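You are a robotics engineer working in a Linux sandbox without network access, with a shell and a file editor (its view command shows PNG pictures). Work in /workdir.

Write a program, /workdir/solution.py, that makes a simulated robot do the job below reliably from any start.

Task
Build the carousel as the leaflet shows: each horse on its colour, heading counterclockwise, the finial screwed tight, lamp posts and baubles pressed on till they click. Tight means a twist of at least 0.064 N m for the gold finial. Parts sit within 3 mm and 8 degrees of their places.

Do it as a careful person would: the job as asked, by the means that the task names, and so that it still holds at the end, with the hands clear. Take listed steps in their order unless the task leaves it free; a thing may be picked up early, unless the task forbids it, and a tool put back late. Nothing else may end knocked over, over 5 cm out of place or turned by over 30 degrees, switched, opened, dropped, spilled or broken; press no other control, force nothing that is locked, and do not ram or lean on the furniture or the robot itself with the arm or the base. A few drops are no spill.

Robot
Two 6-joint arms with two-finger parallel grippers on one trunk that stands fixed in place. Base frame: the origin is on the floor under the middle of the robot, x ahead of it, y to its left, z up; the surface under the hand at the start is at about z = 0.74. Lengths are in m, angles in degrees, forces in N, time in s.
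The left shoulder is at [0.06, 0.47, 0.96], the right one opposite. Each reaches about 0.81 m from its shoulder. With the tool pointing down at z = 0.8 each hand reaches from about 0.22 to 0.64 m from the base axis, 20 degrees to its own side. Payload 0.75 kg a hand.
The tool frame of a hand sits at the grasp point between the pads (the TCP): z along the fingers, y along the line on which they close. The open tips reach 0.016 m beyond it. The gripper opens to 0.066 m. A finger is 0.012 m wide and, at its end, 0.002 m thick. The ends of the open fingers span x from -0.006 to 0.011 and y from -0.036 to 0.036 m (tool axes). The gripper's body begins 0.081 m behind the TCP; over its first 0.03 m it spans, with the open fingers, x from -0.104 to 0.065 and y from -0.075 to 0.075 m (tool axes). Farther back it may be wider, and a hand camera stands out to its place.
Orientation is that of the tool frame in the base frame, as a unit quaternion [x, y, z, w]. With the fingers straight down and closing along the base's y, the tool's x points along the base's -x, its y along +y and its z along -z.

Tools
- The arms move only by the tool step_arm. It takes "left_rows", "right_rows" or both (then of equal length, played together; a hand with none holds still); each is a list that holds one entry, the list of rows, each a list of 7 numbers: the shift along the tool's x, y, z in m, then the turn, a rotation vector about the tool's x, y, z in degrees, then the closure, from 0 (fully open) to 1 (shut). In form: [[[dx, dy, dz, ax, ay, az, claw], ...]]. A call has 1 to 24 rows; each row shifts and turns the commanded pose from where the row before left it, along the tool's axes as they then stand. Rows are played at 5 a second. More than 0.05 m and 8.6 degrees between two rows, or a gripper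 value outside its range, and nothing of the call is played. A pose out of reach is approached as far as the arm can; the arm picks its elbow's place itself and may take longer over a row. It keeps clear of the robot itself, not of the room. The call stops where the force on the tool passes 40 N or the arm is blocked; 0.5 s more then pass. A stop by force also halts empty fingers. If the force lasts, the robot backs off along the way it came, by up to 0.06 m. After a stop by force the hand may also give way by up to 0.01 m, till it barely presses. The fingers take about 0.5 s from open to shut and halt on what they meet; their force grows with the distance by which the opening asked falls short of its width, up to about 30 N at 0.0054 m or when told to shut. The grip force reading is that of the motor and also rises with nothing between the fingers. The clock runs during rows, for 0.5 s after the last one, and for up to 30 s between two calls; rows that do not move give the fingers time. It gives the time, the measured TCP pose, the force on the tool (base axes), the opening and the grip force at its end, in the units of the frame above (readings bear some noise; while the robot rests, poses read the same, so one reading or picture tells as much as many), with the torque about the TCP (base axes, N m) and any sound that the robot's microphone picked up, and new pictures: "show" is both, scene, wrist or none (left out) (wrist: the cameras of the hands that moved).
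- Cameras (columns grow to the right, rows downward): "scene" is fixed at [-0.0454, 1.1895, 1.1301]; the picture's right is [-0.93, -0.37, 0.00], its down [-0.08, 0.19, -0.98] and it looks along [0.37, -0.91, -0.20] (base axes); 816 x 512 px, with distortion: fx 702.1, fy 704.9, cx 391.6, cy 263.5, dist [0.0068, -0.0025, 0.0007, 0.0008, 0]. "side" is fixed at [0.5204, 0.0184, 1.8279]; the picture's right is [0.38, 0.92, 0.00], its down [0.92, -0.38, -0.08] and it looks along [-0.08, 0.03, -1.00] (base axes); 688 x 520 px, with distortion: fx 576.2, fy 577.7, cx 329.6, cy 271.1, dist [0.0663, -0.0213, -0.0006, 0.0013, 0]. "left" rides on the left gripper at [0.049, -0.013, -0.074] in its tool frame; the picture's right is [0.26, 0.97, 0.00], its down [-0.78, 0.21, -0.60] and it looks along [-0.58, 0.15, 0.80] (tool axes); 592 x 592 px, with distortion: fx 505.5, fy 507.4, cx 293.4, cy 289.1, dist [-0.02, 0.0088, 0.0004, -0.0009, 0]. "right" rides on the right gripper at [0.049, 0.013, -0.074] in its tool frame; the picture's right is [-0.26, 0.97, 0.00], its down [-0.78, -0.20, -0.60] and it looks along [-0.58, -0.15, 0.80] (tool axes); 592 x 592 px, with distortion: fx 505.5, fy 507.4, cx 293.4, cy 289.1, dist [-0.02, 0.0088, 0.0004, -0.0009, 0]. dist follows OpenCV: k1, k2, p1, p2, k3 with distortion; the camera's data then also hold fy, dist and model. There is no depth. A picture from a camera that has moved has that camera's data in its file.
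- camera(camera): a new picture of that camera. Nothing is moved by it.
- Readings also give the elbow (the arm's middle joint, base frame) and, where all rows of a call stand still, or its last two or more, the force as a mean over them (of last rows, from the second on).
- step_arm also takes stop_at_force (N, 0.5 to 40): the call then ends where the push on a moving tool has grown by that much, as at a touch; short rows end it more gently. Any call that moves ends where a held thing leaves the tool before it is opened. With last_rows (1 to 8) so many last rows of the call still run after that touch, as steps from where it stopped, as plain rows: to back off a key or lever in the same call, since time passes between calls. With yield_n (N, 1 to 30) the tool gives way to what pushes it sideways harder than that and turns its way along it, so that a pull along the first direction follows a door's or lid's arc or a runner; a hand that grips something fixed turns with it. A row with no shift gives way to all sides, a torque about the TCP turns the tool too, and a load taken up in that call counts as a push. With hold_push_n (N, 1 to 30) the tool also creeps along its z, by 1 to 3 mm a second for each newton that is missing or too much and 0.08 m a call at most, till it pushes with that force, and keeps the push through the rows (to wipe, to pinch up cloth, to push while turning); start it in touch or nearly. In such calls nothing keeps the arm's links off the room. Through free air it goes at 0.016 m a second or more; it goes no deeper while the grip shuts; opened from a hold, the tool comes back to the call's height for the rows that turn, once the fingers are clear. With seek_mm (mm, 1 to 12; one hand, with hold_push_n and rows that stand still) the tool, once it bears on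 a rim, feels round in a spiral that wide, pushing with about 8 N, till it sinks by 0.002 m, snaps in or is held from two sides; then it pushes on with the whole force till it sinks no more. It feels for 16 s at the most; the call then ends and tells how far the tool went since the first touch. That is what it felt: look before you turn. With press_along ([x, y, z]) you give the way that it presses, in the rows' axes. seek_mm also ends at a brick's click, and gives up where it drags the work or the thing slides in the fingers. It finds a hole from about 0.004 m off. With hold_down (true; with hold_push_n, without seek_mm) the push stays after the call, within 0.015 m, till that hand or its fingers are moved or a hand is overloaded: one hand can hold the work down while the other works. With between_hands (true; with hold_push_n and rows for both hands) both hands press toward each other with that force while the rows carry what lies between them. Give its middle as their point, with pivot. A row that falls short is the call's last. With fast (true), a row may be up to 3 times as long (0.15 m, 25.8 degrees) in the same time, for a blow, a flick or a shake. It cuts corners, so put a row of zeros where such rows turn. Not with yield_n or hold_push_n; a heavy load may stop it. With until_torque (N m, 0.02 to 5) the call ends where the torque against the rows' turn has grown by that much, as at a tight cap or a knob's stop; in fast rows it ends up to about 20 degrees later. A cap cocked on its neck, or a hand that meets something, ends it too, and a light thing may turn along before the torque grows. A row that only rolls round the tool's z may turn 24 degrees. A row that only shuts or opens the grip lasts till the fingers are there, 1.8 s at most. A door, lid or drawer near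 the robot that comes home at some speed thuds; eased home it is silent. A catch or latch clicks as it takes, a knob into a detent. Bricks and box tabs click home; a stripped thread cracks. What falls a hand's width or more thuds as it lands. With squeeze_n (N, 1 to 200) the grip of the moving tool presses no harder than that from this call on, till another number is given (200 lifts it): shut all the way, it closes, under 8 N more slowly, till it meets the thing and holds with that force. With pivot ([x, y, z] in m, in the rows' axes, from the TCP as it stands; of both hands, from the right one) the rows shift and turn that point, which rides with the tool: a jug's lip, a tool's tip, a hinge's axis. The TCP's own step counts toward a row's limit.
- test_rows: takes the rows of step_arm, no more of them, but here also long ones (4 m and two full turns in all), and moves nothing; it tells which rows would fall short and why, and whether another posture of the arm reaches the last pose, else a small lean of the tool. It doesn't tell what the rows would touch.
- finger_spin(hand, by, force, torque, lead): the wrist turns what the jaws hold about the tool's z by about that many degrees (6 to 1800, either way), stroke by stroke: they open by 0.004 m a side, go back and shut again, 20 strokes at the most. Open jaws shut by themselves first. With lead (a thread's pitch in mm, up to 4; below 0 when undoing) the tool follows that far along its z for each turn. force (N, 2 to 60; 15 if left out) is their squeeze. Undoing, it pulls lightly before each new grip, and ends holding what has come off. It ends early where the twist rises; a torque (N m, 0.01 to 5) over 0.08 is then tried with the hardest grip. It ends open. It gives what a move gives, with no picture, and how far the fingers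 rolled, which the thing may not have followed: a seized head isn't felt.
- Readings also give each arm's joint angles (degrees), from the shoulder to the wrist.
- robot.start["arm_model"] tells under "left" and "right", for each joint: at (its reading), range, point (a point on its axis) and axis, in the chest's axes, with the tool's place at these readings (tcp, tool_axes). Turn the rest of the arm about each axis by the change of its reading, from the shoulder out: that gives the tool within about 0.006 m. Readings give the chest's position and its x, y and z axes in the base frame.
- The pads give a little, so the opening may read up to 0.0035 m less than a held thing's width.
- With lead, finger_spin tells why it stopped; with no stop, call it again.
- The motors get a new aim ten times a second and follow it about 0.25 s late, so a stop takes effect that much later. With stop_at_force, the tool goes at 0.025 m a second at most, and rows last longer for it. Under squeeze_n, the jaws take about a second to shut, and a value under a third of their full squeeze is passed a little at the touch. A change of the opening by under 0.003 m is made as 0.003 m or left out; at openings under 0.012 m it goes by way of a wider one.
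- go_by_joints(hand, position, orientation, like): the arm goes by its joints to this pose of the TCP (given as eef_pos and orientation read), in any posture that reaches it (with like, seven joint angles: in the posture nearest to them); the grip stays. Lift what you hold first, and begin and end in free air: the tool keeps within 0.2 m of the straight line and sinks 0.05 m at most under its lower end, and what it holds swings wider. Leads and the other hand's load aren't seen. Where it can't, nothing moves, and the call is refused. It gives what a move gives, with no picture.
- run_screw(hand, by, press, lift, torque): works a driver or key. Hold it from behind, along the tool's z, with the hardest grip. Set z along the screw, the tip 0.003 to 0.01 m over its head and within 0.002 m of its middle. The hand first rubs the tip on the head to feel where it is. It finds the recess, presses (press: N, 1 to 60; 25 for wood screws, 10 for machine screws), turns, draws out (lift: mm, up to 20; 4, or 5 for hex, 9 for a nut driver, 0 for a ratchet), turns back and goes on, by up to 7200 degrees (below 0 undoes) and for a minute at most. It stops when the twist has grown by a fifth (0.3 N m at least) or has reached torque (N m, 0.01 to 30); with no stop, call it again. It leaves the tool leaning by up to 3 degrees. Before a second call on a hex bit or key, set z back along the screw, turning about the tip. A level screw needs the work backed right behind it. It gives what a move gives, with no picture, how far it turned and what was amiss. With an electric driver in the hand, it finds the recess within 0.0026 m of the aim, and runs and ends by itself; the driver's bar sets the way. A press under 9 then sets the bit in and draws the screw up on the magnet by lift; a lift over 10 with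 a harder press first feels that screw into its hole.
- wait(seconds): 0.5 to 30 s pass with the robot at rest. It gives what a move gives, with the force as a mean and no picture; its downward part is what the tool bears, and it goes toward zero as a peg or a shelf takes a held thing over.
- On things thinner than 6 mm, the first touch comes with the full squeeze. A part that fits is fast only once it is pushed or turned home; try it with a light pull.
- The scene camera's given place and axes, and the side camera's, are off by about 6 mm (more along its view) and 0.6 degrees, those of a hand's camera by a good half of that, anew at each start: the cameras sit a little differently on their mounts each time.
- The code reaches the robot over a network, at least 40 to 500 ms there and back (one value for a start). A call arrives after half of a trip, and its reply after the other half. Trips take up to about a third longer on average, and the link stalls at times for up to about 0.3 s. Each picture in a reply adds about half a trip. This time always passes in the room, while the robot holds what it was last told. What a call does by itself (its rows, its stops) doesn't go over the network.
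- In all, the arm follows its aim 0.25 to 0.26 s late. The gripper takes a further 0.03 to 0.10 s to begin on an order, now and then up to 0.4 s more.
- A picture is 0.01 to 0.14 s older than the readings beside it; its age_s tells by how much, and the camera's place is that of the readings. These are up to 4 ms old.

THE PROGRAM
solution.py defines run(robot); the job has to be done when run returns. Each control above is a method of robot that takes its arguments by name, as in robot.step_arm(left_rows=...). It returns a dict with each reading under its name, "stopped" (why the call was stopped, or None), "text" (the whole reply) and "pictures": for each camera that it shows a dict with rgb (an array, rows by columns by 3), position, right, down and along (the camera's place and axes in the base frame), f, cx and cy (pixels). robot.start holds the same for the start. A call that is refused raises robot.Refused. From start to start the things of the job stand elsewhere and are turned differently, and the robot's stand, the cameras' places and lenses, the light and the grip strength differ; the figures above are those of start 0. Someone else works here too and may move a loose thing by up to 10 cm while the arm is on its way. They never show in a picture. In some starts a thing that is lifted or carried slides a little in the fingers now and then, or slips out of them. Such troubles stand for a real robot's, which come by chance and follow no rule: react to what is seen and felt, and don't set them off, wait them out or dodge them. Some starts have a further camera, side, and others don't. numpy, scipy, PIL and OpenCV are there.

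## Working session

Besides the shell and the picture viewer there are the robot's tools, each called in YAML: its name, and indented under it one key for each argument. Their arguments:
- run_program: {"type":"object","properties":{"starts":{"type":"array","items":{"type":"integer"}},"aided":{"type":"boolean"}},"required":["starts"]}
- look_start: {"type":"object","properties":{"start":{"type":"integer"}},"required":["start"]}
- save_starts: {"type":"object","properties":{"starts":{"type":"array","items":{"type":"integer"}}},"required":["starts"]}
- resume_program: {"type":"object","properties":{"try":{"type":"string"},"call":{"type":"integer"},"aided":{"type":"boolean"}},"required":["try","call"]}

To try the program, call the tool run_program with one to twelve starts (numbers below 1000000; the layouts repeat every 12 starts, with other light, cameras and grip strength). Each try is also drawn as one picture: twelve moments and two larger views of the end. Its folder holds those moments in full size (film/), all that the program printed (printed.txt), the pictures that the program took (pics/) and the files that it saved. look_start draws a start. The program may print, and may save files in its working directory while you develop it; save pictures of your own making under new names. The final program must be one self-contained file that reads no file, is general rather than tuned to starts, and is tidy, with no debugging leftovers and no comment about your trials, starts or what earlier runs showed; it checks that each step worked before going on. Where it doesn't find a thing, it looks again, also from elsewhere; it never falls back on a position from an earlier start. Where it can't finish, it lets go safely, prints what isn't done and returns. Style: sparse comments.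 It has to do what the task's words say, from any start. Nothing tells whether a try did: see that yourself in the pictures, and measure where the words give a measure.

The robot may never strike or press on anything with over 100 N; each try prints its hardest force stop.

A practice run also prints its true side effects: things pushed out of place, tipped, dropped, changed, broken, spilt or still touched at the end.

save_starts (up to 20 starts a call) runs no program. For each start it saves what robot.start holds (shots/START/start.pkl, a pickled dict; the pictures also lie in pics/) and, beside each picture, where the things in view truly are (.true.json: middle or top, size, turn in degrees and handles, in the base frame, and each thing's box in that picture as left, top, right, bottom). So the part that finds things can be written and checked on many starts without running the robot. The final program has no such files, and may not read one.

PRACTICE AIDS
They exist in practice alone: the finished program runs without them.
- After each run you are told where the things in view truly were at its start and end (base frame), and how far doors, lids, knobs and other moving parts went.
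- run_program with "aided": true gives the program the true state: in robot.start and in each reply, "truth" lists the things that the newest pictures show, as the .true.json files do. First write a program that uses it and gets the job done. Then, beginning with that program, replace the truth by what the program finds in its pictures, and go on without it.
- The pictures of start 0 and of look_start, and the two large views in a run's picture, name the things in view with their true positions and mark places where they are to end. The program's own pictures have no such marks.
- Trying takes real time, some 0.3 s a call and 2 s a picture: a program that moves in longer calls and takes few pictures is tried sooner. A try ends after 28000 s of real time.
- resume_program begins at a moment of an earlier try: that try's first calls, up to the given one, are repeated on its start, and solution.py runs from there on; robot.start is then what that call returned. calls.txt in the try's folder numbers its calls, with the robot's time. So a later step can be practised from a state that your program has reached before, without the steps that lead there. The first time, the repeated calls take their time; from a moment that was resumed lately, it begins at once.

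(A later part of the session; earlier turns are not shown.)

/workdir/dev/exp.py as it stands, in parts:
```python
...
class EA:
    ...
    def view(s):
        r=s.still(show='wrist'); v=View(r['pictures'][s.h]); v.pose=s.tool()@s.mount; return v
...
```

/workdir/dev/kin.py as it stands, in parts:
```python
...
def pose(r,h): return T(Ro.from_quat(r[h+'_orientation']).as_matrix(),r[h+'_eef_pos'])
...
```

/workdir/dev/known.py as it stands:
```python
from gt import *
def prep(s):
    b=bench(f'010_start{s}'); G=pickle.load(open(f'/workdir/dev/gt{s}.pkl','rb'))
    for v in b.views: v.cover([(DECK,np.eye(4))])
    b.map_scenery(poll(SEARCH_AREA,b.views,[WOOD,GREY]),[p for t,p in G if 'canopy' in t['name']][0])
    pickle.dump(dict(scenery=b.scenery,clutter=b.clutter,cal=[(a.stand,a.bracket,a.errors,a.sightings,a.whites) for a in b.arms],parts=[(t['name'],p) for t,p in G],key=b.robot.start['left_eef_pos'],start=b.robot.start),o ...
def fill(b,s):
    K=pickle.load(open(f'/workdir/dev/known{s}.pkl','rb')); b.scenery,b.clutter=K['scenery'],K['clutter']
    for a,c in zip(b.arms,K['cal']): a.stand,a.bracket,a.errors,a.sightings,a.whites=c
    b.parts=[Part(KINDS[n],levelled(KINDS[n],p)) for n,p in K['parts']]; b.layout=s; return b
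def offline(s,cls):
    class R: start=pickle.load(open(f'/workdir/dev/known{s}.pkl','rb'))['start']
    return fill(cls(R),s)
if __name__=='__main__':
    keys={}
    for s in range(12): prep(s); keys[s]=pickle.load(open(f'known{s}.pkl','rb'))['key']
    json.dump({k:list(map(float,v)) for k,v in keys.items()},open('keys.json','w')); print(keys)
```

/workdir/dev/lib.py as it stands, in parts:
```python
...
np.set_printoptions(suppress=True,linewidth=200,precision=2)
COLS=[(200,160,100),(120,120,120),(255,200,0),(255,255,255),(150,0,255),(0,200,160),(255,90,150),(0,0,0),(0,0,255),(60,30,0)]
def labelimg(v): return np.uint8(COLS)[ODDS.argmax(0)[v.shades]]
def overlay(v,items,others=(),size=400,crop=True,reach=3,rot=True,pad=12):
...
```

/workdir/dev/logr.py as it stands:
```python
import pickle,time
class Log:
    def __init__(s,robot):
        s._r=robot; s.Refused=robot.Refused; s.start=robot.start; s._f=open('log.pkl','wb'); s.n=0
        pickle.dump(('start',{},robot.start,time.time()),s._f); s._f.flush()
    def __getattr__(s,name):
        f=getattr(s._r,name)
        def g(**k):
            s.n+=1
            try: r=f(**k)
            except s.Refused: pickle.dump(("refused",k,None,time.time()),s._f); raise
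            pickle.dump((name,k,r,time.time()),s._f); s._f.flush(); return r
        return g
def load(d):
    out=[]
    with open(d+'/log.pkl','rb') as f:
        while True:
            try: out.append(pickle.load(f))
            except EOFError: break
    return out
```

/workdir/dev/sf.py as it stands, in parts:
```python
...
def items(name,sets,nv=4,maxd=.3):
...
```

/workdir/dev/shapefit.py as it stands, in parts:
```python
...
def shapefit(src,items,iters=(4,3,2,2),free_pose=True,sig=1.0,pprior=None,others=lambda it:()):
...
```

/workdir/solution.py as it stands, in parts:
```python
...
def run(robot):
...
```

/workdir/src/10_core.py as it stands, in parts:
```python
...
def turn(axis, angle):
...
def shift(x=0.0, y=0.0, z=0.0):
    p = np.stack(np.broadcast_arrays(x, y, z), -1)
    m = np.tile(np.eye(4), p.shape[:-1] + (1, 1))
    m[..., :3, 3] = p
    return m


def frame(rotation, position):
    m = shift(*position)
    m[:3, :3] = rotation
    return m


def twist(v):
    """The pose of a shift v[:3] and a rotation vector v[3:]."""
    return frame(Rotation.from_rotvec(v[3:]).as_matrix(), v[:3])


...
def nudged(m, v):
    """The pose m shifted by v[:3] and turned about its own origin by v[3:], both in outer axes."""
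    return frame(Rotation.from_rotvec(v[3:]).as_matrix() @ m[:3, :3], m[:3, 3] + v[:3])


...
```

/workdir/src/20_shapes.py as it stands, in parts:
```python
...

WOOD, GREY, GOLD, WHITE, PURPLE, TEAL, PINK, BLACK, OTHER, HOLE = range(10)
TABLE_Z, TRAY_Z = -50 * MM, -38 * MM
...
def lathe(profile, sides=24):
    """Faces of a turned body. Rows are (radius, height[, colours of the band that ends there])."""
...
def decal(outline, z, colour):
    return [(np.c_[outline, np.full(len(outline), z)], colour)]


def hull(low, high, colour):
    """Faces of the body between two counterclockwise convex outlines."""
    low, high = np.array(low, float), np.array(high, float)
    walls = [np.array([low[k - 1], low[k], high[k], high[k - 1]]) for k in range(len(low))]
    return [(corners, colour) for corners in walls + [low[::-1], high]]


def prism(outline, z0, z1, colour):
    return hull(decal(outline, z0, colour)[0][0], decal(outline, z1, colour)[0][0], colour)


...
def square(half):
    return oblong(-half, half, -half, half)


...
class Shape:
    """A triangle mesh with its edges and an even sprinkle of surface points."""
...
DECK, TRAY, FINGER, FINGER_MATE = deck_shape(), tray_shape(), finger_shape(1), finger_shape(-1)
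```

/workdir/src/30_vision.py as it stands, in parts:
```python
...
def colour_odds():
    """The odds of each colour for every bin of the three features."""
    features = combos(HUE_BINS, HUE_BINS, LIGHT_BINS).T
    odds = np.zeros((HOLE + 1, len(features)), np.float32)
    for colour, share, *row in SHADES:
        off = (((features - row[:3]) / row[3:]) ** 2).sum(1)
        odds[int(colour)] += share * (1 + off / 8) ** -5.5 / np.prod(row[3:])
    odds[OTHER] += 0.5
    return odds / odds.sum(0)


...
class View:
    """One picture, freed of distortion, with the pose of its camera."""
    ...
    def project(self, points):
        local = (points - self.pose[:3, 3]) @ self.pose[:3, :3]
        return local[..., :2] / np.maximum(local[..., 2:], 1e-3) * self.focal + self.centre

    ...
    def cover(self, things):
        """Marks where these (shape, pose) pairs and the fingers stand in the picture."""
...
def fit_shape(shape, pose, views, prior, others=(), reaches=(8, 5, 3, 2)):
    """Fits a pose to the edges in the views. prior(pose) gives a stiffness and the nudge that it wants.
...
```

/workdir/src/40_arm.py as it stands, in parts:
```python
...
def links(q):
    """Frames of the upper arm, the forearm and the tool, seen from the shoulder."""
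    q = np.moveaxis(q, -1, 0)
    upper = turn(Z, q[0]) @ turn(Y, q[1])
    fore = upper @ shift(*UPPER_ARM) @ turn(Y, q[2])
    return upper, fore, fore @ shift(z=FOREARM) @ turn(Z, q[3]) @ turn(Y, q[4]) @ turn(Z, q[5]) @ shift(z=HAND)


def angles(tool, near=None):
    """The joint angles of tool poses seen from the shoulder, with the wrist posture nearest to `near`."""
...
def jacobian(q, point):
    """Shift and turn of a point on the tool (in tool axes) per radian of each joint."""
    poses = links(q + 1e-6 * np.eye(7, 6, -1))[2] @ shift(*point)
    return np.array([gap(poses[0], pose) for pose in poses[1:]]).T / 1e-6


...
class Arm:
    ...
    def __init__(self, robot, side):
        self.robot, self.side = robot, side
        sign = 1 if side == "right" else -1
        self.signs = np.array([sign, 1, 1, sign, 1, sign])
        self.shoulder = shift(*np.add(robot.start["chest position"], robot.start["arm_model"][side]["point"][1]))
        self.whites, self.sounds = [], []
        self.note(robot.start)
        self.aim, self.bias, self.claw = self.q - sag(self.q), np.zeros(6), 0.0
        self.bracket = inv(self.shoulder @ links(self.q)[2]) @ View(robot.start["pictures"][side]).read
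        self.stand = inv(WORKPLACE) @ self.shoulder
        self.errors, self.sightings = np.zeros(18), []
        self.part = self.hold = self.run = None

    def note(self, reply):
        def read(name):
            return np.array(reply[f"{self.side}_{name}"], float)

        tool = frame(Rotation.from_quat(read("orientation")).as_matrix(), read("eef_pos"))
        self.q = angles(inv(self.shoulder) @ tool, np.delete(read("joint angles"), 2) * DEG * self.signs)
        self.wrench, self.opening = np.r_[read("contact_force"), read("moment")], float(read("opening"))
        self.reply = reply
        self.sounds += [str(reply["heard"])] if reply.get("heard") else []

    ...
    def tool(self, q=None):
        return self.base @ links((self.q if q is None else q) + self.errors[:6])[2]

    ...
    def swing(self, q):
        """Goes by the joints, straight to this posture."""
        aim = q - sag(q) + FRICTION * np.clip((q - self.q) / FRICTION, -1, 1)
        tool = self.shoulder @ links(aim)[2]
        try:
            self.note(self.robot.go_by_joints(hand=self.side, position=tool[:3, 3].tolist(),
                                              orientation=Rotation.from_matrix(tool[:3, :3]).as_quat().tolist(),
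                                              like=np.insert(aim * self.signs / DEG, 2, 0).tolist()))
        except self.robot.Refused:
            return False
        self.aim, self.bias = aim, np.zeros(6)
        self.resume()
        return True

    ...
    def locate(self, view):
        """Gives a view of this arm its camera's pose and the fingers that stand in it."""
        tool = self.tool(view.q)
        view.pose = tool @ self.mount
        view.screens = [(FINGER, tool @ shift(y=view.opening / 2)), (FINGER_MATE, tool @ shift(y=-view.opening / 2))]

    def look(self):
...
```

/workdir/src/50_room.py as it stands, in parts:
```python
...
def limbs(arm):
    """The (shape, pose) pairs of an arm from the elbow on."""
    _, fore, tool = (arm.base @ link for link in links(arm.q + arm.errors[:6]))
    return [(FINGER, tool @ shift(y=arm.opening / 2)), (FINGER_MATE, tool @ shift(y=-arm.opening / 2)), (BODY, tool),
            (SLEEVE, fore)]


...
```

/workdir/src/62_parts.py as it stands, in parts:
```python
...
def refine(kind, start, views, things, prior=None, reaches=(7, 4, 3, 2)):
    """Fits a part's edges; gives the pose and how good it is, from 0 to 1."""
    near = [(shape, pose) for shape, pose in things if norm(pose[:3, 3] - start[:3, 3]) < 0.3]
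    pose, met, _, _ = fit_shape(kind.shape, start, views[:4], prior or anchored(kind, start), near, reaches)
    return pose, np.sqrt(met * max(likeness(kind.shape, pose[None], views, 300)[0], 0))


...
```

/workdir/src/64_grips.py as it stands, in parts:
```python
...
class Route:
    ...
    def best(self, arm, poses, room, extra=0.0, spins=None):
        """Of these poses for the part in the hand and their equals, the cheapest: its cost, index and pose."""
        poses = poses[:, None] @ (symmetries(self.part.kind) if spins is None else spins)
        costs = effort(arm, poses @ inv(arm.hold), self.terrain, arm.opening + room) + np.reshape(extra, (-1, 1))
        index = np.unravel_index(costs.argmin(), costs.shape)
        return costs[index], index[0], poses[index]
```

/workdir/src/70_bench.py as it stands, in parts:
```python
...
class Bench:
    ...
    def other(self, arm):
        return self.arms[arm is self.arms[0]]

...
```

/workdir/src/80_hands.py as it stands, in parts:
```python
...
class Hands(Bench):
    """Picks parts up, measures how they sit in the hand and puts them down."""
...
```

```bash
cd /workdir && cat > dev/t24.py <<'EOF'
from x import *
def go(mod):
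  D=[];Q=[]
  for s in (0,4,6,7):
    L=load(f'/workdir/runs/015_start{s}')
    for side in ('left','right'):
        class R: start=L[0][2]
        a=fill(Hands(R),s).arms[side=='right']; aim=a.shoulder@links(a.aim)[2]; qa=a.aim; prev=None
        for name,k,r,_ in L[1:]:
            if name=='go_by_joints' and k['hand']==side: aim=frame(Rotation.from_quat(k['orientation']).as_matrix(),k['position']); qa=np.delete(k['like'],2)*DEG*a.signs; prev=None; continue
            if side+'_rows' not in k: continue
            rows=np.array(k[side+'_rows'][0])
            for row in rows: row=mod(row); aim=aim@twist(np.r_[row[:3],row[3:6]*DEG])
            a.note(r); qa=angles(inv(a.shoulder)@aim,qa)
            if len(rows)==8 and np.abs(rows[3,:6]).max()<1e-9 and abs(a.q[4])>35*DEG:
                g=gap(aim,a.shoulder@links(a.q)[2]); w=np.r_[a.wrench]
                if prev is not None: D.append(g-prev[0]); Q.append(np.r_[a.q-qa-prev[1], (w@np.kron(np.eye(2),np.eye(3))@jacobian(a.q,(0,0,0))-prev[2])])
                prev=g,a.q-qa,w@jacobian(a.q,(0,0,0))
            else: prev=None
  return np.array(D),np.array(Q)
for name,mod in dict(none=lambda r:r,r3=lambda r:np.r_[np.round(r[:3],3),r[3:]],r4=lambda r:np.r_[np.round(r[:3],4),r[3:]],d1=lambda r:np.r_[r[:3],np.round(r[3:],1)]).items():
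    D,Q=go(mod); print(name,len(D),np.round(D.std(0)/np.repeat([MM,DEG],3),2))
D,Q=go(lambda r:r); print(np.round(Q[:,:6].std(0)/DEG,2)); print(np.round(np.corrcoef(Q[:,:6].T),1)); print(Q[:,6:].std(0)); print([round(np.corrcoef(Q[:,j],Q[:,6+j])[0,1],2) for j in range(6)])
EOF
cd dev && python3 t24.py
```

```text
none 57 [0.77 0.71 1.31 0.17 0.18 0.19]
r3 57 [1.12 0.88 1.58 0.17 0.18 0.19]
r4 57 [0.77 0.7  1.32 0.17 0.18 0.19]
d1 57 [0.77 0.71 1.31 0.18 0.19 0.19]
[0.1  0.28 0.51 0.21 0.42 0.27]
[[ 1.   0.1  0.  -0.5  0.   0.5]
 [ 0.1  1.  -0.9  0.1  0.8 -0.1]
 [ 0.  -0.9  1.  -0.2 -0.9  0.2]
 [-0.5  0.1 -0.2  1.   0.3 -0.7]
 [ 0.   0.8 -0.9  0.3  1.  -0.1]
 [ 0.5 -0.1  0.2 -0.7 -0.1  1. ]]
[0.47 0.73 0.87 0.16 0.48 0.03]
[np.float64(-0.05), np.float64(0.22), np.float64(-0.09), np.float64(0.1), np.float64(0.26), np.float64(0.28)]
```

```bash
cd /workdir && rm -f v/m.png; python3 - <<'EOF'
import cv2,numpy as np
R='runs/015_start0/o%04d.jpg'
im=lambda n:cv2.imread(R%n)
cv2.imwrite('v/m.png',np.vstack([np.hstack([im(4),im(11),im(19)]),np.hstack([im(36),im(55)]),np.hstack([im(77),im(84),im(96)]),np.hstack([im(111),im(118),im(126)])]))
EOF
```

```text
(no output)
```

View /workdir/v/m.png

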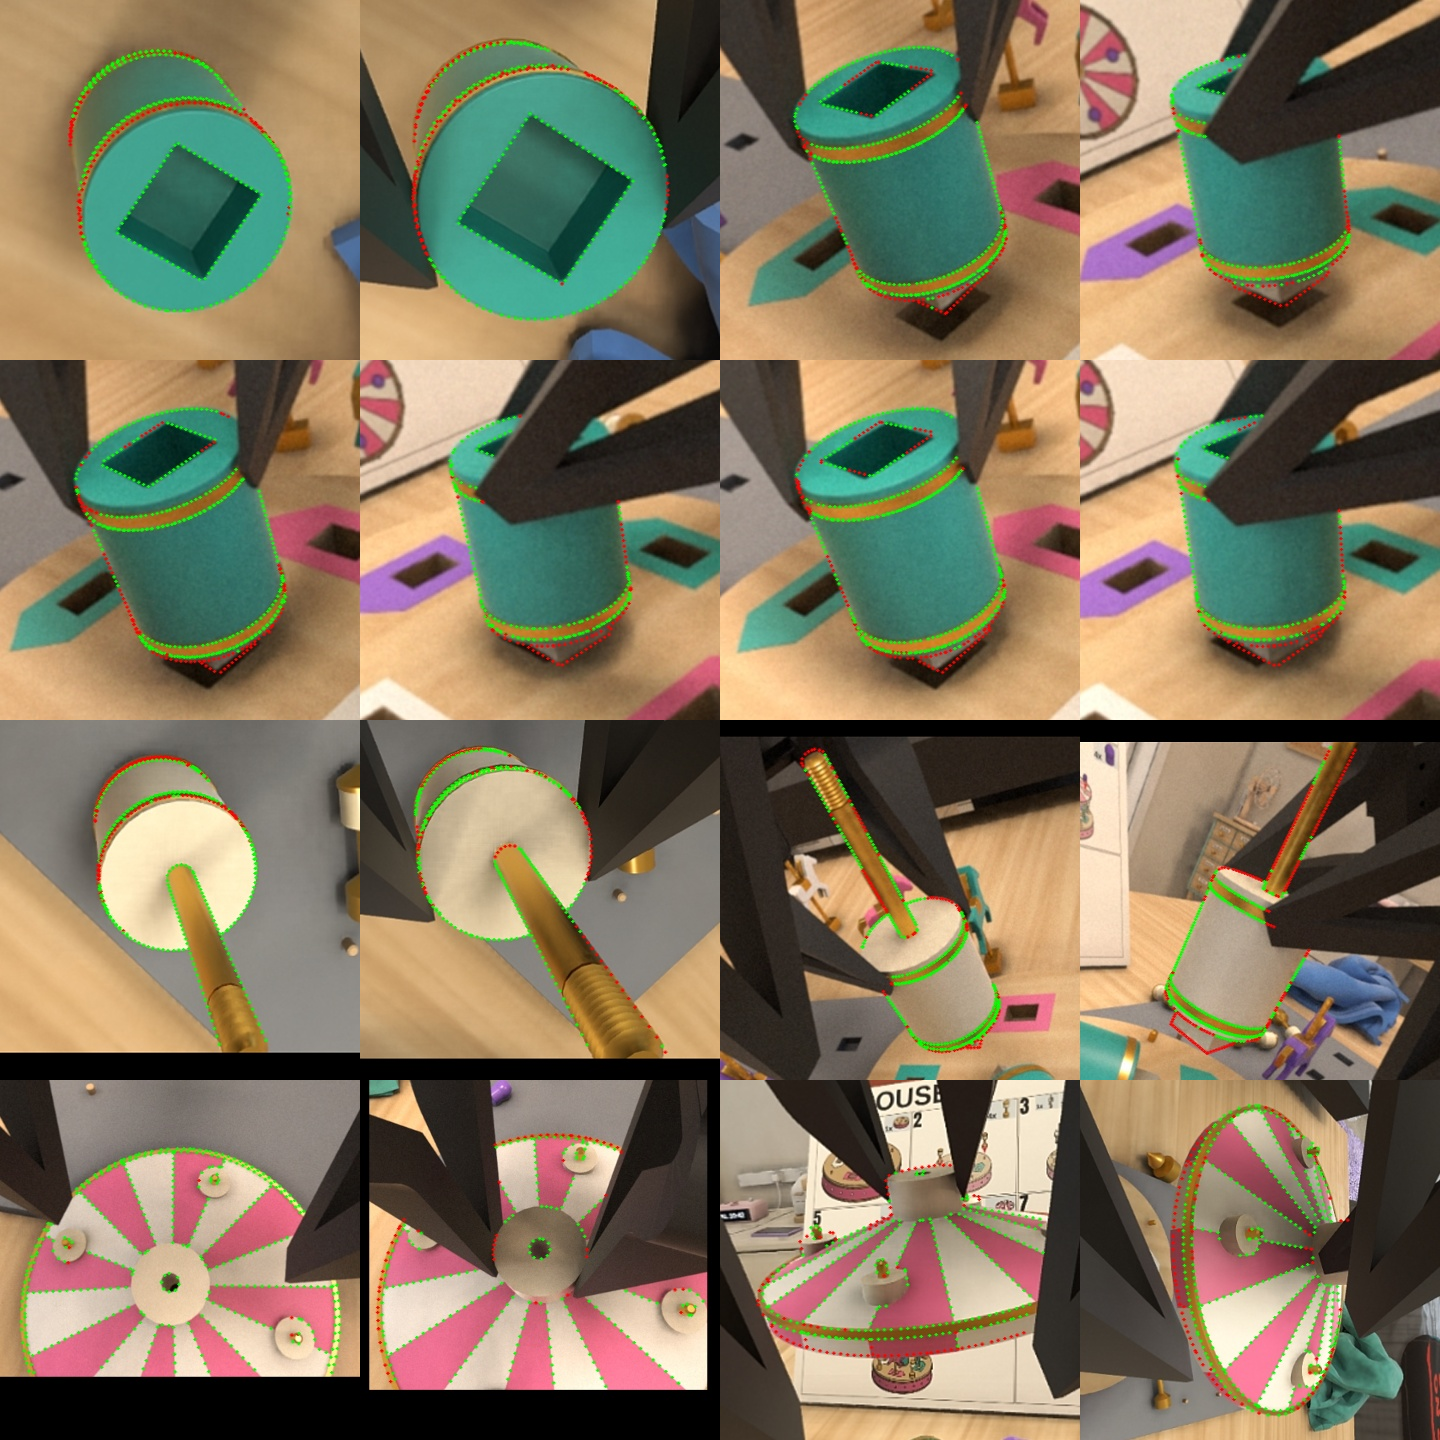

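```bash
cd /workdir && rm -f v/m.png; python3 - <<'EOF'
import sys; sys.path.insert(0,'/workdir/dev')
from x import *
L=load('/workdir/runs/015_start0'); ims=[]
class R: start=L[0][2]
b=fill(Hands(R),0); a=b.arms[0]
for name,k,r,_ in L[1:]:
    if r.get('pictures') and 'left' in r['pictures'] and 25<r['time_s']<212:
        a.note(r); v=View(r['pictures']['left']); v.q=a.q; v.opening=a.opening; a.locate(v)
        z=.005 if r['time_s']<175 else .05
        c=v.project(np.array([0,0,z])); s=-4.
        A=np.array([[s,0,200-s*c[0]],[0,s,200-s*c[1]]]); ims.append(cv2.warpAffine(v.rgb,A,(400,400),flags=cv2.INTER_CUBIC)[...,::-1])
print(len(ims)); ims=[ims[i] for i in (0,1,2,3,6,7,8,5)]
cv2.imwrite('v/m.png',np.vstack([np.hstack(ims[:4]),np.hstack(ims[4:8])]))
EOF
```

```text
9
```

View /workdir/v/m.png

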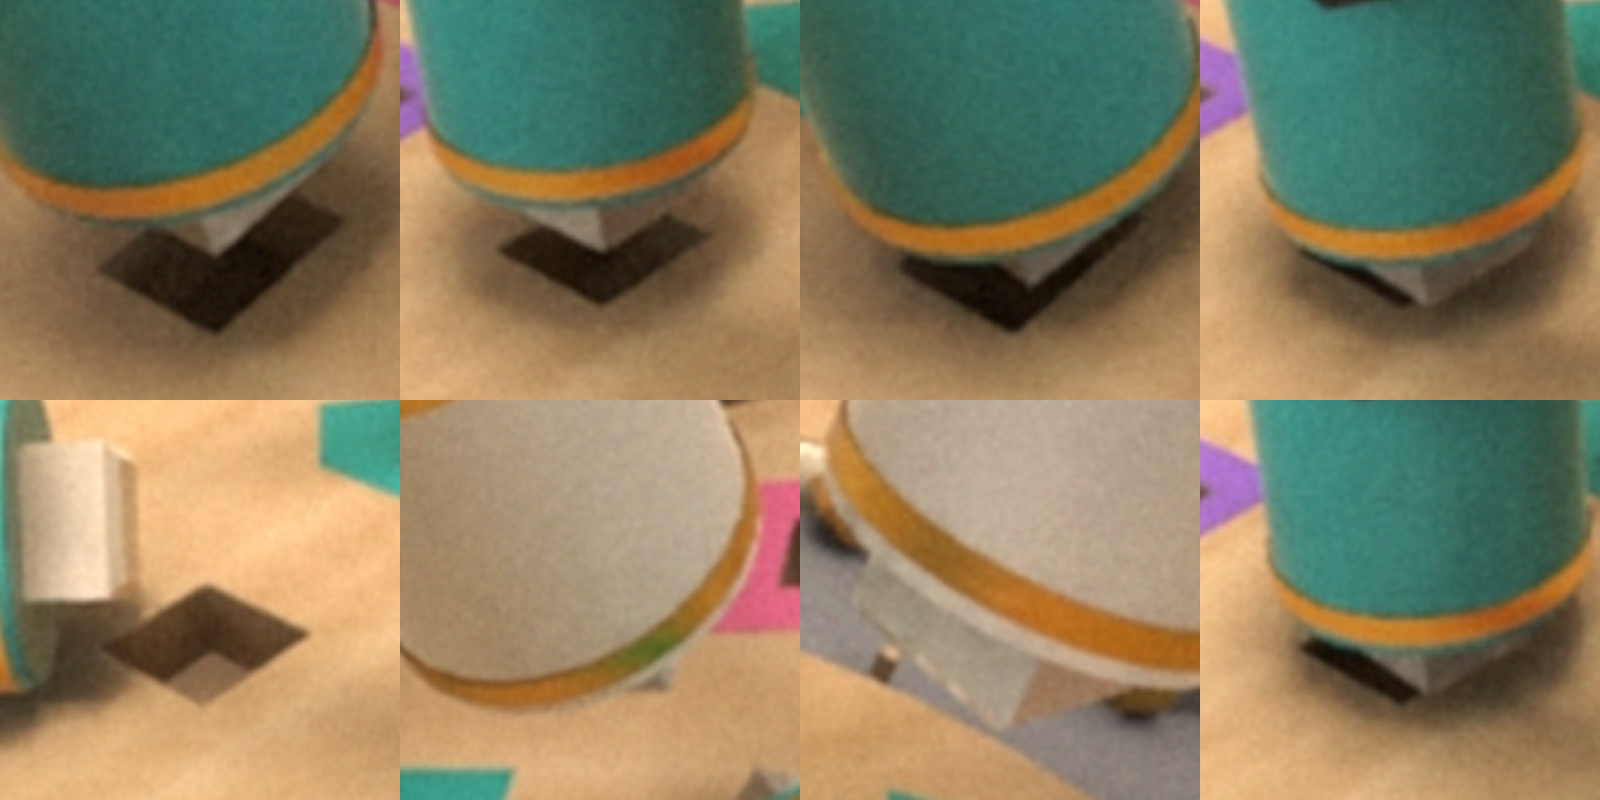

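```bash
cd /workdir && cat dev/shapefit.py dev/sf.py dev/closeups.py dev/replay.py; cat dev/t16.py | head -30
```

```text
from lib import *
import lib,re
def build(src,vals,*a):
    g=dict(vars(lib)); it=dict(vals)
    exec(re.sub(r'<([\w.]+)>',lambda m:repr(float(it[m[1]])),src),g); return g['f'](*a)
def shapefit(src,items,iters=(4,3,2,2),free_pose=True,sig=1.0,pprior=None,others=lambda it:()):
    # items: [args, pose, views]; <7.0> or <7.0a> marks a fitted number
    names=list(dict.fromkeys(re.findall(r'<([\w.]+)>',src))); x0=np.array([float(re.sub('[a-z]','',n)) for n in names]); x=x0.copy(); n=len(x)
    for reach in iters:
        S={a:[build(src,zip(names,x+.03*e),*a) for e in np.eye(n+1,n,-1)] for a in {it[0] for it in items}}
        H=np.eye(n)/sig**2; g=(x0-x)/sig**2; back=[]; met=[]
        for it in items:
            a,pose,views=it[:3]; s=S[a][0]; E=s.edges; dE=[]
            for o in S[a][1:]:
                d1=o.edges-E; d2=o.edges[:,::-1]-E; dE.append(np.where((np.abs(d1).sum((1,2))<np.abs(d2).sum((1,2)))[:,None,None],d1,d2)/.03)
            dE=np.array(dE); A=[];b=[];W=[]; about=apply(pose,s.middle[None])[0]
            for v in views:
                p,nr,c=v.outline(s,pose,others(it),3)
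                if len(p)<4: continue
                f,w=v.match(p,nr,c,reach); l=apply(inv(pose),p); d=E[:,1]-E[:,0]
                t=np.clip(((l[:,None]-E[:,0])*d).sum(2)/(d*d).sum(1),0,1); k=norm(E[:,0]+t[...,None]*d-l[:,None],axis=2).argmin(1); t=t[np.arange(len(l)),k][:,None]
                mv=(dE[:,k,0]*(1-t)+dE[:,k,1]*t)@pose[:3,:3].T; sl=v.slopes(p,nr,about)
                A.append(np.c_[(mv*sl[:,:3]).sum(2).T,sl]); b.append(((f-v.project(p))*nr).sum(1)); W.append(w)
            if not A: back.append(None); continue
            A,b,W=map(np.concatenate,(A,b,W)); met.append((np.minimum(2*W,1)/(1+(b/1.2)**4)).mean()); W=W/(1+(b/(.5*reach))**2)**2/4
            N=A.T@(W[:,None]*A); r=A.T@(W*b); P,pull=pprior(it) if pprior else (np.diag(np.repeat([1/.003,1/.05],3)**2)*(1 if free_pose else 1e8),np.zeros(6))
            Np=inv(N[n:,n:]+P); rp=r[n:]+P@pull
            H+=N[:n,:n]-N[:n,n:]@Np@N[n:,:n]; g+=r[:n]-N[:n,n:]@Np@rp; back.append((Np,rp,N[n:,:n],about))
        dx=np.linalg.solve(H,g); x=x+dx
        for it,bk in zip(items,back):
            if bk: it[1]=shift(*bk[3])@twist(bk[0]@(bk[1]-bk[2]@dx))@shift(*-bk[3])@it[1]
        print('reach',reach,'met %.2f'%np.mean(met))
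    sd=np.sqrt(np.diag(inv(H))); print('  '.join(f'{k}={v:.2f}({s:.2f})' for k,v,s in zip(names,x,sd)))
    return lambda *a: build(src,zip(names,x),*a)
from gt import *
from shapefit import shapefit
def items(name,sets,nv=4,maxd=.3):
    out=[]
    for s in sets:
        V=closeups(s[1])[0] if s[0]=='c' else bench('010_start'+s).views
        G=pickle.load(open(f'gt{s}.pkl','rb'))
        for v in V: v.cover([(DECK,np.eye(4))])
        for t,p in G:
            if name in t['name']:
                near=[v for v in best_views(t['c'],V,nv) if norm(v.pose[:3,3]-t['c'])<maxd]
                oth=[(DECK,np.eye(4))]+[(KINDS[u['name']].shape,q) for u,q in G if u is not t and norm(u['c']-t['c'])<.15]
                if near: out.append([(KINDS[t['name']].colour,),p,near,t,oth])
    return out
def pp(it): t=it[3]; return cprior(KINDS[t['name']],t['name'],t['c'],t['tilt'],1.0)(it[1])
def show(f,its,n=8,size=400):
    c=sorted(((norm(v.pose[:3,3]-it[3]['c']),i,j) for i,it in enumerate(its) for j,v in enumerate(it[2]) if v.holds(v.project(it[3]['c']),50)))[:n]
    return [overlay(its[i][2][j],[(f(*its[i][0]),its[i][1])],its[i][4],size) for _,i,j in c]
def save(ims,cols=4):
    while len(ims)%cols: ims.append(ims[0]*0)
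    cv2.imwrite('../v/m.png',np.vstack([np.hstack(ims[i:i+cols]) for i in range(0,len(ims),cols)]))
from oldviews import *
NAMES={'bauble':'purple bauble','finial':'gold finial','canopy':'striped canopy'}
KINDS={NAMES.get(k.name,k.name):k for k in SEARCH_ORDER}
def closeups(d,run='005'):
    V=old(run,d); T={}; white=np.array([4.9,4.85,4.8])
    for v in V:
        o=v.r[v.h+'_opening']; v.screens=[(FINGER,v.tool@shift(y=o/2)),(FINGER_MATE,v.tool@shift(y=-o/2))]
        w=v.white_point(); white=white if w is None else w; v.white=white; v.classify(white); v.cover([(DECK,np.eye(4))])
        for t in v.r.get('truth',[]): T[t['name'],tuple(t['centre'])]=dict(t,c=np.array(t['centre'])-v.O)
    return V,list(T.values())
from lib import *
Y0={0:.1,2:.1,7:.1,1:-.1,3:-.1,10:-.1,11:-.1}
class R: pass
def bench(run,keep=lambda i:True,calls=None):
    d='/workdir/runs/'+run; L=load(d); r=R(); r.start=L[0][2]; b=Bench(r); b.layout=int(run.split('start')[1])%12; b.O=np.array([.525,Y0.get(b.layout,0),.79]); T={}
    for a,c in zip(b.arms,pickle.load(open(d+'/cal.pkl','rb'))): a.stand,a.bracket,a.errors,a.sightings=c
    i=0
    for n,l in enumerate(L[1:],1):
        for t in l[2].get('truth',[]) or []: T[t['name'],tuple(t['centre'])]=t
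        for a in b.arms:
            if a.side in l[2].get('pictures',{}) and 'time_s' in l[2]:
                if keep(i) and (calls is None or n in calls):
                    a.note(l[2]); a.rest=lambda **k:None; v=a.look(); v.call=n; b.views.append(v)
                i+=1
    b.truth=[dict(t,c=np.array(t['centre'])-b.O) for t in T.values()]; b.log=L if calls is not None else None
    return b
from sf import *
S=['c0','c1','0','1','2','3','4','5','6','7','8','9','10','11']
its=items('horse',S,4,.28); its=[it for it in its if it[0][0]!=WHITE]; print(len(its))
src='''def f(colour):
    W=<5.8>
    faces = prism(oblong(-<8.0>, <8.0>, -<5.0>, <5.0>), 0, <10.0>, GOLD)
    faces += lathe([(<2.0>, <10.0>), (<2.0>, 44, GOLD)], 10) + lathe([(<2.0>, 58), (<2.0>, <88.0>, GOLD), (0, <88.0>)], 10)
    faces += slab([(-<15.0>, <44.0>), (<12.0>, <44.0a>), (<13.5>, <50.0>), (5, <57.0>), (-<13.0>, <57.0a>), (-<17.0>, <52.0>)], -W, W, colour)
    faces += slab([(<5.0a>, 56), (<13.5>, <50.0>), (<17.5>, <64.0>), (<16.5>, <70.0>), (<13.0a>, <72.5>), (<9.0>,<66.0>)], -W, W, colour)
    faces += slab([(<17.5>-1, <64.0>), (<23.5>, <60.0>), (<25.5>, <62.5>), (<18.0>, <70.0a>), (15, <70.0a>-.3)], -W, W, colour)
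    faces += slab(oblong(-<6.0>, <4.5>, <50.0b>, <58.0>), -<6.5>, <6.5>, GOLD)
    faces += slab([(<3.5>, 58), (7, 58), (12, <70.0b>), (<9.5>, <70.0b>), (<5.0b>, <65.0>)], -<1.8>, <1.8>, GOLD)
    faces += slab([(-<24.0>, <45.0>), (-<17.0a>, <52.0a>), (-16, <55.5>), (-<21.5>, <55.5a>), (-<24.5>, <52.0b>)], -<1.8>, <1.8>, GOLD)
    for y0, y1 in ((-W, -<2.0a>), (<2.0a>, W)):
        faces += slab([(-<19.5>, <31.0>), (-<13.0b>, <37.0>), (-<10.0a>, 45), (-<15.5>, 46), (-<22.0>, <33.0>)], y0, y1, colour)
        faces += slab([(<8.5>, 44), (<15.0a>, <38.0>), (<19.5a>, <38.5>), (<13.0c>, 47)], y0, y1, colour)
        faces += slab([(<12.0a>, <32.0>), (<15.0b>, <30.0>), (<19.5a>, <38.5>), (<15.0a>, <38.0>)], y0, y1, colour)
    return Shape(faces, 2.5)'''
oth=lambda it:it[4]+[(TRAY,np.eye(4))]
f=shapefit(src,its,iters=(4,3,2,2),pprior=pp,others=oth,sig=.8)
c=[]
for it in its:
    for v in it[2]:
        d=v.pose[:3,3]-it[3]['c']; side=abs(unit(d)@it[1][:3,1])
        if v.holds(v.project(apply(it[1],np.array([[0,0,0],[0,0,.088]]))),5).all(): c.append((side/norm(d),it,v))
c.sort(key=lambda x:-x[0])
ims=[overlay(v,[(f(*it[0]),it[1])],oth(it),530) for _,it,v in c[:3]]
save(ims,3)
```

```bash
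cd /workdir && python3 - <<'EOF'
p='src/20_shapes.py'; s=open(p).read()
s=s.replace("WOOD, GREY, GOLD, WHITE, PURPLE, TEAL, PINK, BLACK, OTHER, HOLE = range(10)","WOOD, GREY, GOLD, WHITE, PURPLE, TEAL, PINK, BLACK, PALE, OTHER, HOLE = range(11)")
open(p,'w').write(s)
p='src/30_vision.py'; s=open(p).read()
s=s.replace("    return odds / odds.sum(0)\n","    odds /= odds.sum(0)\n    odds[PALE] = odds[WHITE] + odds[GREY]\n    return odds\n")
open(p,'w').write(s)
p='dev/lib.py'; s=open(p).read()
s=s.replace("(0,0,0),(0,0,255)","(0,0,0),(200,200,200),(0,0,255)").replace("ODDS.argmax(0)","ODDS[:PALE].argmax(0)")
open(p,'w').write(s)
EOF
cat > dev/rv.py <<'EOF'
from x import *
def views_of(run,cls=Hands):
    """all wrist views of a dev run, keyed by time; view.tools = both tool poses"""
    L=load('/workdir/runs/'+run); s=int(run.split('start')[1])%12
    class R: start=L[0][2]
    b=fill(cls(R),s); out={}
    for n,(name,k,r,_) in enumerate(L[1:],1):
        if not r or 'time_s' not in r: continue
        for a in b.arms:
            a.note(r)
        for a in b.arms:
            if a.side in (r.get('pictures') or {}):
                a.rest=lambda **k:None; v=a.look(); v.tools=[x.tool() for x in b.arms]; v.limbs=limbs(b.other(a))[:3]; v.n=n; v.truth=r.get('truth'); out[round(r['time_s'])]=v
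    return b,out
def corrected(v,target,pose,others=()):
    v.screens=v.screens+v.limbs; st=np.diag(np.repeat([1/(1.5*MM),1/(.5*DEG)],3)**2)
    seen,met,_,_=fit_shape(target,pose,[v],lambda p:(st,gap(p,pose)),others,(8,5,3,2,2)); v.pose=pose@inv(seen)@v.pose; v.screens=[(s,pose@inv(seen)@p) for s,p in v.screens]; v.cover([]); return v
def save(ims,cols=4):
    while len(ims)%cols: ims.append(ims[0]*0)
    cv2.imwrite('/workdir/v/m.png',np.vstack([np.hstack(ims[i:i+cols]) for i in range(0,len(ims),cols)]))
EOF
cat > dev/t25.py <<'EOF'
from rv import *
from shapefit import shapefit
b,V=views_of('015_start0'); print([(t,v.arm.side[0]) for t,v in V.items()]); T=list(V); I=np.eye(4)
src='''def f(colour):
    H=<8.0>
    faces = hull(decal(square(<6.5>),0,PALE)[0][0],decal(square(H),<2.0>,PALE)[0][0],PALE)[:5]+prism(square(H), <2.0>, <9.5>, PALE)[:4] + lathe(
        [(0, <9.5>), (<17.0>-1, <9.5>, colour), (<17.0>, <9.5>+1), (<17.0>, <11.5>-.05), (<17.2>, <11.5>, GOLD), (<17.2>, <14.5>), (<17.0>, <14.5>+.05, colour),
         (<17.0>, <44.5>), (<17.2>, <44.5>+.05, GOLD), (<17.2>, <47.5>), (<17.0>, <47.5>+.05, colour), (<17.0>, <50.0>-1), (<17.0>-1, <50.0>), (0, <50.0>)], 32)
    if colour == TEAL:
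        return Shape(faces + decal(square(<8.4>), <50.0>+.05, HOLE))
    return Shape(faces + lathe([(<2.9>, <50.0>), (<2.9>, <104.0>-1, GOLD), (2, <104.0>), (0, <104.0>)], 12), 2.5)'''
def P(x,y,z,tx,ty,yaw): return nudged(shift(x*MM,y*MM,z*MM)@turn(Z,yaw*DEG),np.array([0,0,0,-ty,tx,0])*DEG)
vs=[V[t] for t in T]; c=lambda i:corrected(vs[i],DECK,I)
its=[[(TEAL,),P(-2,.7,6.3,1.2,1.2,0),[c(2),c(3)]],[(TEAL,),P(-4.7,-.9,.2,2.7,2.6,0),[c(4),c(5)]],[(TEAL,),P(-3.8,-2.1,0,.2,.1,0),[c(6),c(7)]],
     [(WHITE,),P(0,-1.1,45.8,.2,.9,0),[c(11),c(12)]]]
ly=shift(.021,.022,.017)@turn(Z,42*DEG)@turn(Y,90*DEG); v=c(8); best=None
for sp in range(0,90,15):
  for az in (0,90,180,270):
    p=shift(.021,.022,.017)@turn(Z,(42+az)*DEG)@turn(Y,90*DEG)@turn(Z,sp*DEG)@shift(z=-.025); p,q=refine(LOWER,p,[v],[])
    if best is None or q>best[0]: best=q,p
its.append([(TEAL,),best[1],[v]])
import sf
S=['c0','c1','0','1','2','3','4','5','6','9','11']
more=sf.items('column',S,3,.24); print(len(more))
pp=lambda it: sf.pp(it) if len(it)>3 else (np.diag(np.repeat([1/.003,1/.05],3)**2),np.zeros(6))
f=shapefit(src,its+more,iters=(5,4,3,2,2),pprior=pp,others=lambda it:it[4]+[(TRAY,I)] if len(it)>3 else [(DECK,I)])
for it in its: print(it[1][:3,3]/MM,it[1][:2,2]/DEG,np.arctan2(it[1][1,0],it[1][0,0])/DEG)
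save([overlay(v,[(f(*it[0]),it[1])],size=400) for it in (its[0],its[1],its[3],its[4]) for v in it[2]])
EOF
cd dev && rm -f ../v/m.png && python3 t25.py
```

```text
[(7, 'r'), (19, 'r'), (29, 'l'), (34, 'l'), (62, 'l'), (68, 'l'), (116, 'l'), (121, 'l'), (170, 'l'), (180, 'r'), (192, 'r'), (206, 'l'), (210, 'l'), (228, 'l'), (238, 'l'), (250, 'l'), (259, 'r'), (266, 'r'), (279, 'r')]
6
reach 5 met 0.61
reach 4 met 0.66
reach 3 met 0.68
reach 2 met 0.68
reach 2 met 0.68
8.0=8.05(0.20)  6.5=6.54(0.34)  2.0=1.61(0.44)  9.5=10.02(0.25)  17.0=17.07(0.03)  11.5=11.94(0.24)  17.2=17.17(0.04)  14.5=15.14(0.24)  44.5=45.00(0.24)  47.5=48.25(0.24)  50.0=50.25(0.24)  8.4=8.42(0.06)  2.9=2.90(0.03)  104.0=103.78(0.33)
[-1.96  0.64  5.89] [1.18 1.45] 0.7490367148220947
[-4.84 -0.86 -0.22] [2.79 2.64] -5.886768553825684
[-3.74 -2.21 -0.47] [0.2  0.22] -5.068098939262183
[-0.43 -0.79 44.97] [0.17 0.97] 0.11060550398074478
[ 7.26  3.62 14.59] [41.02 39.98] 133.87032061855936
```

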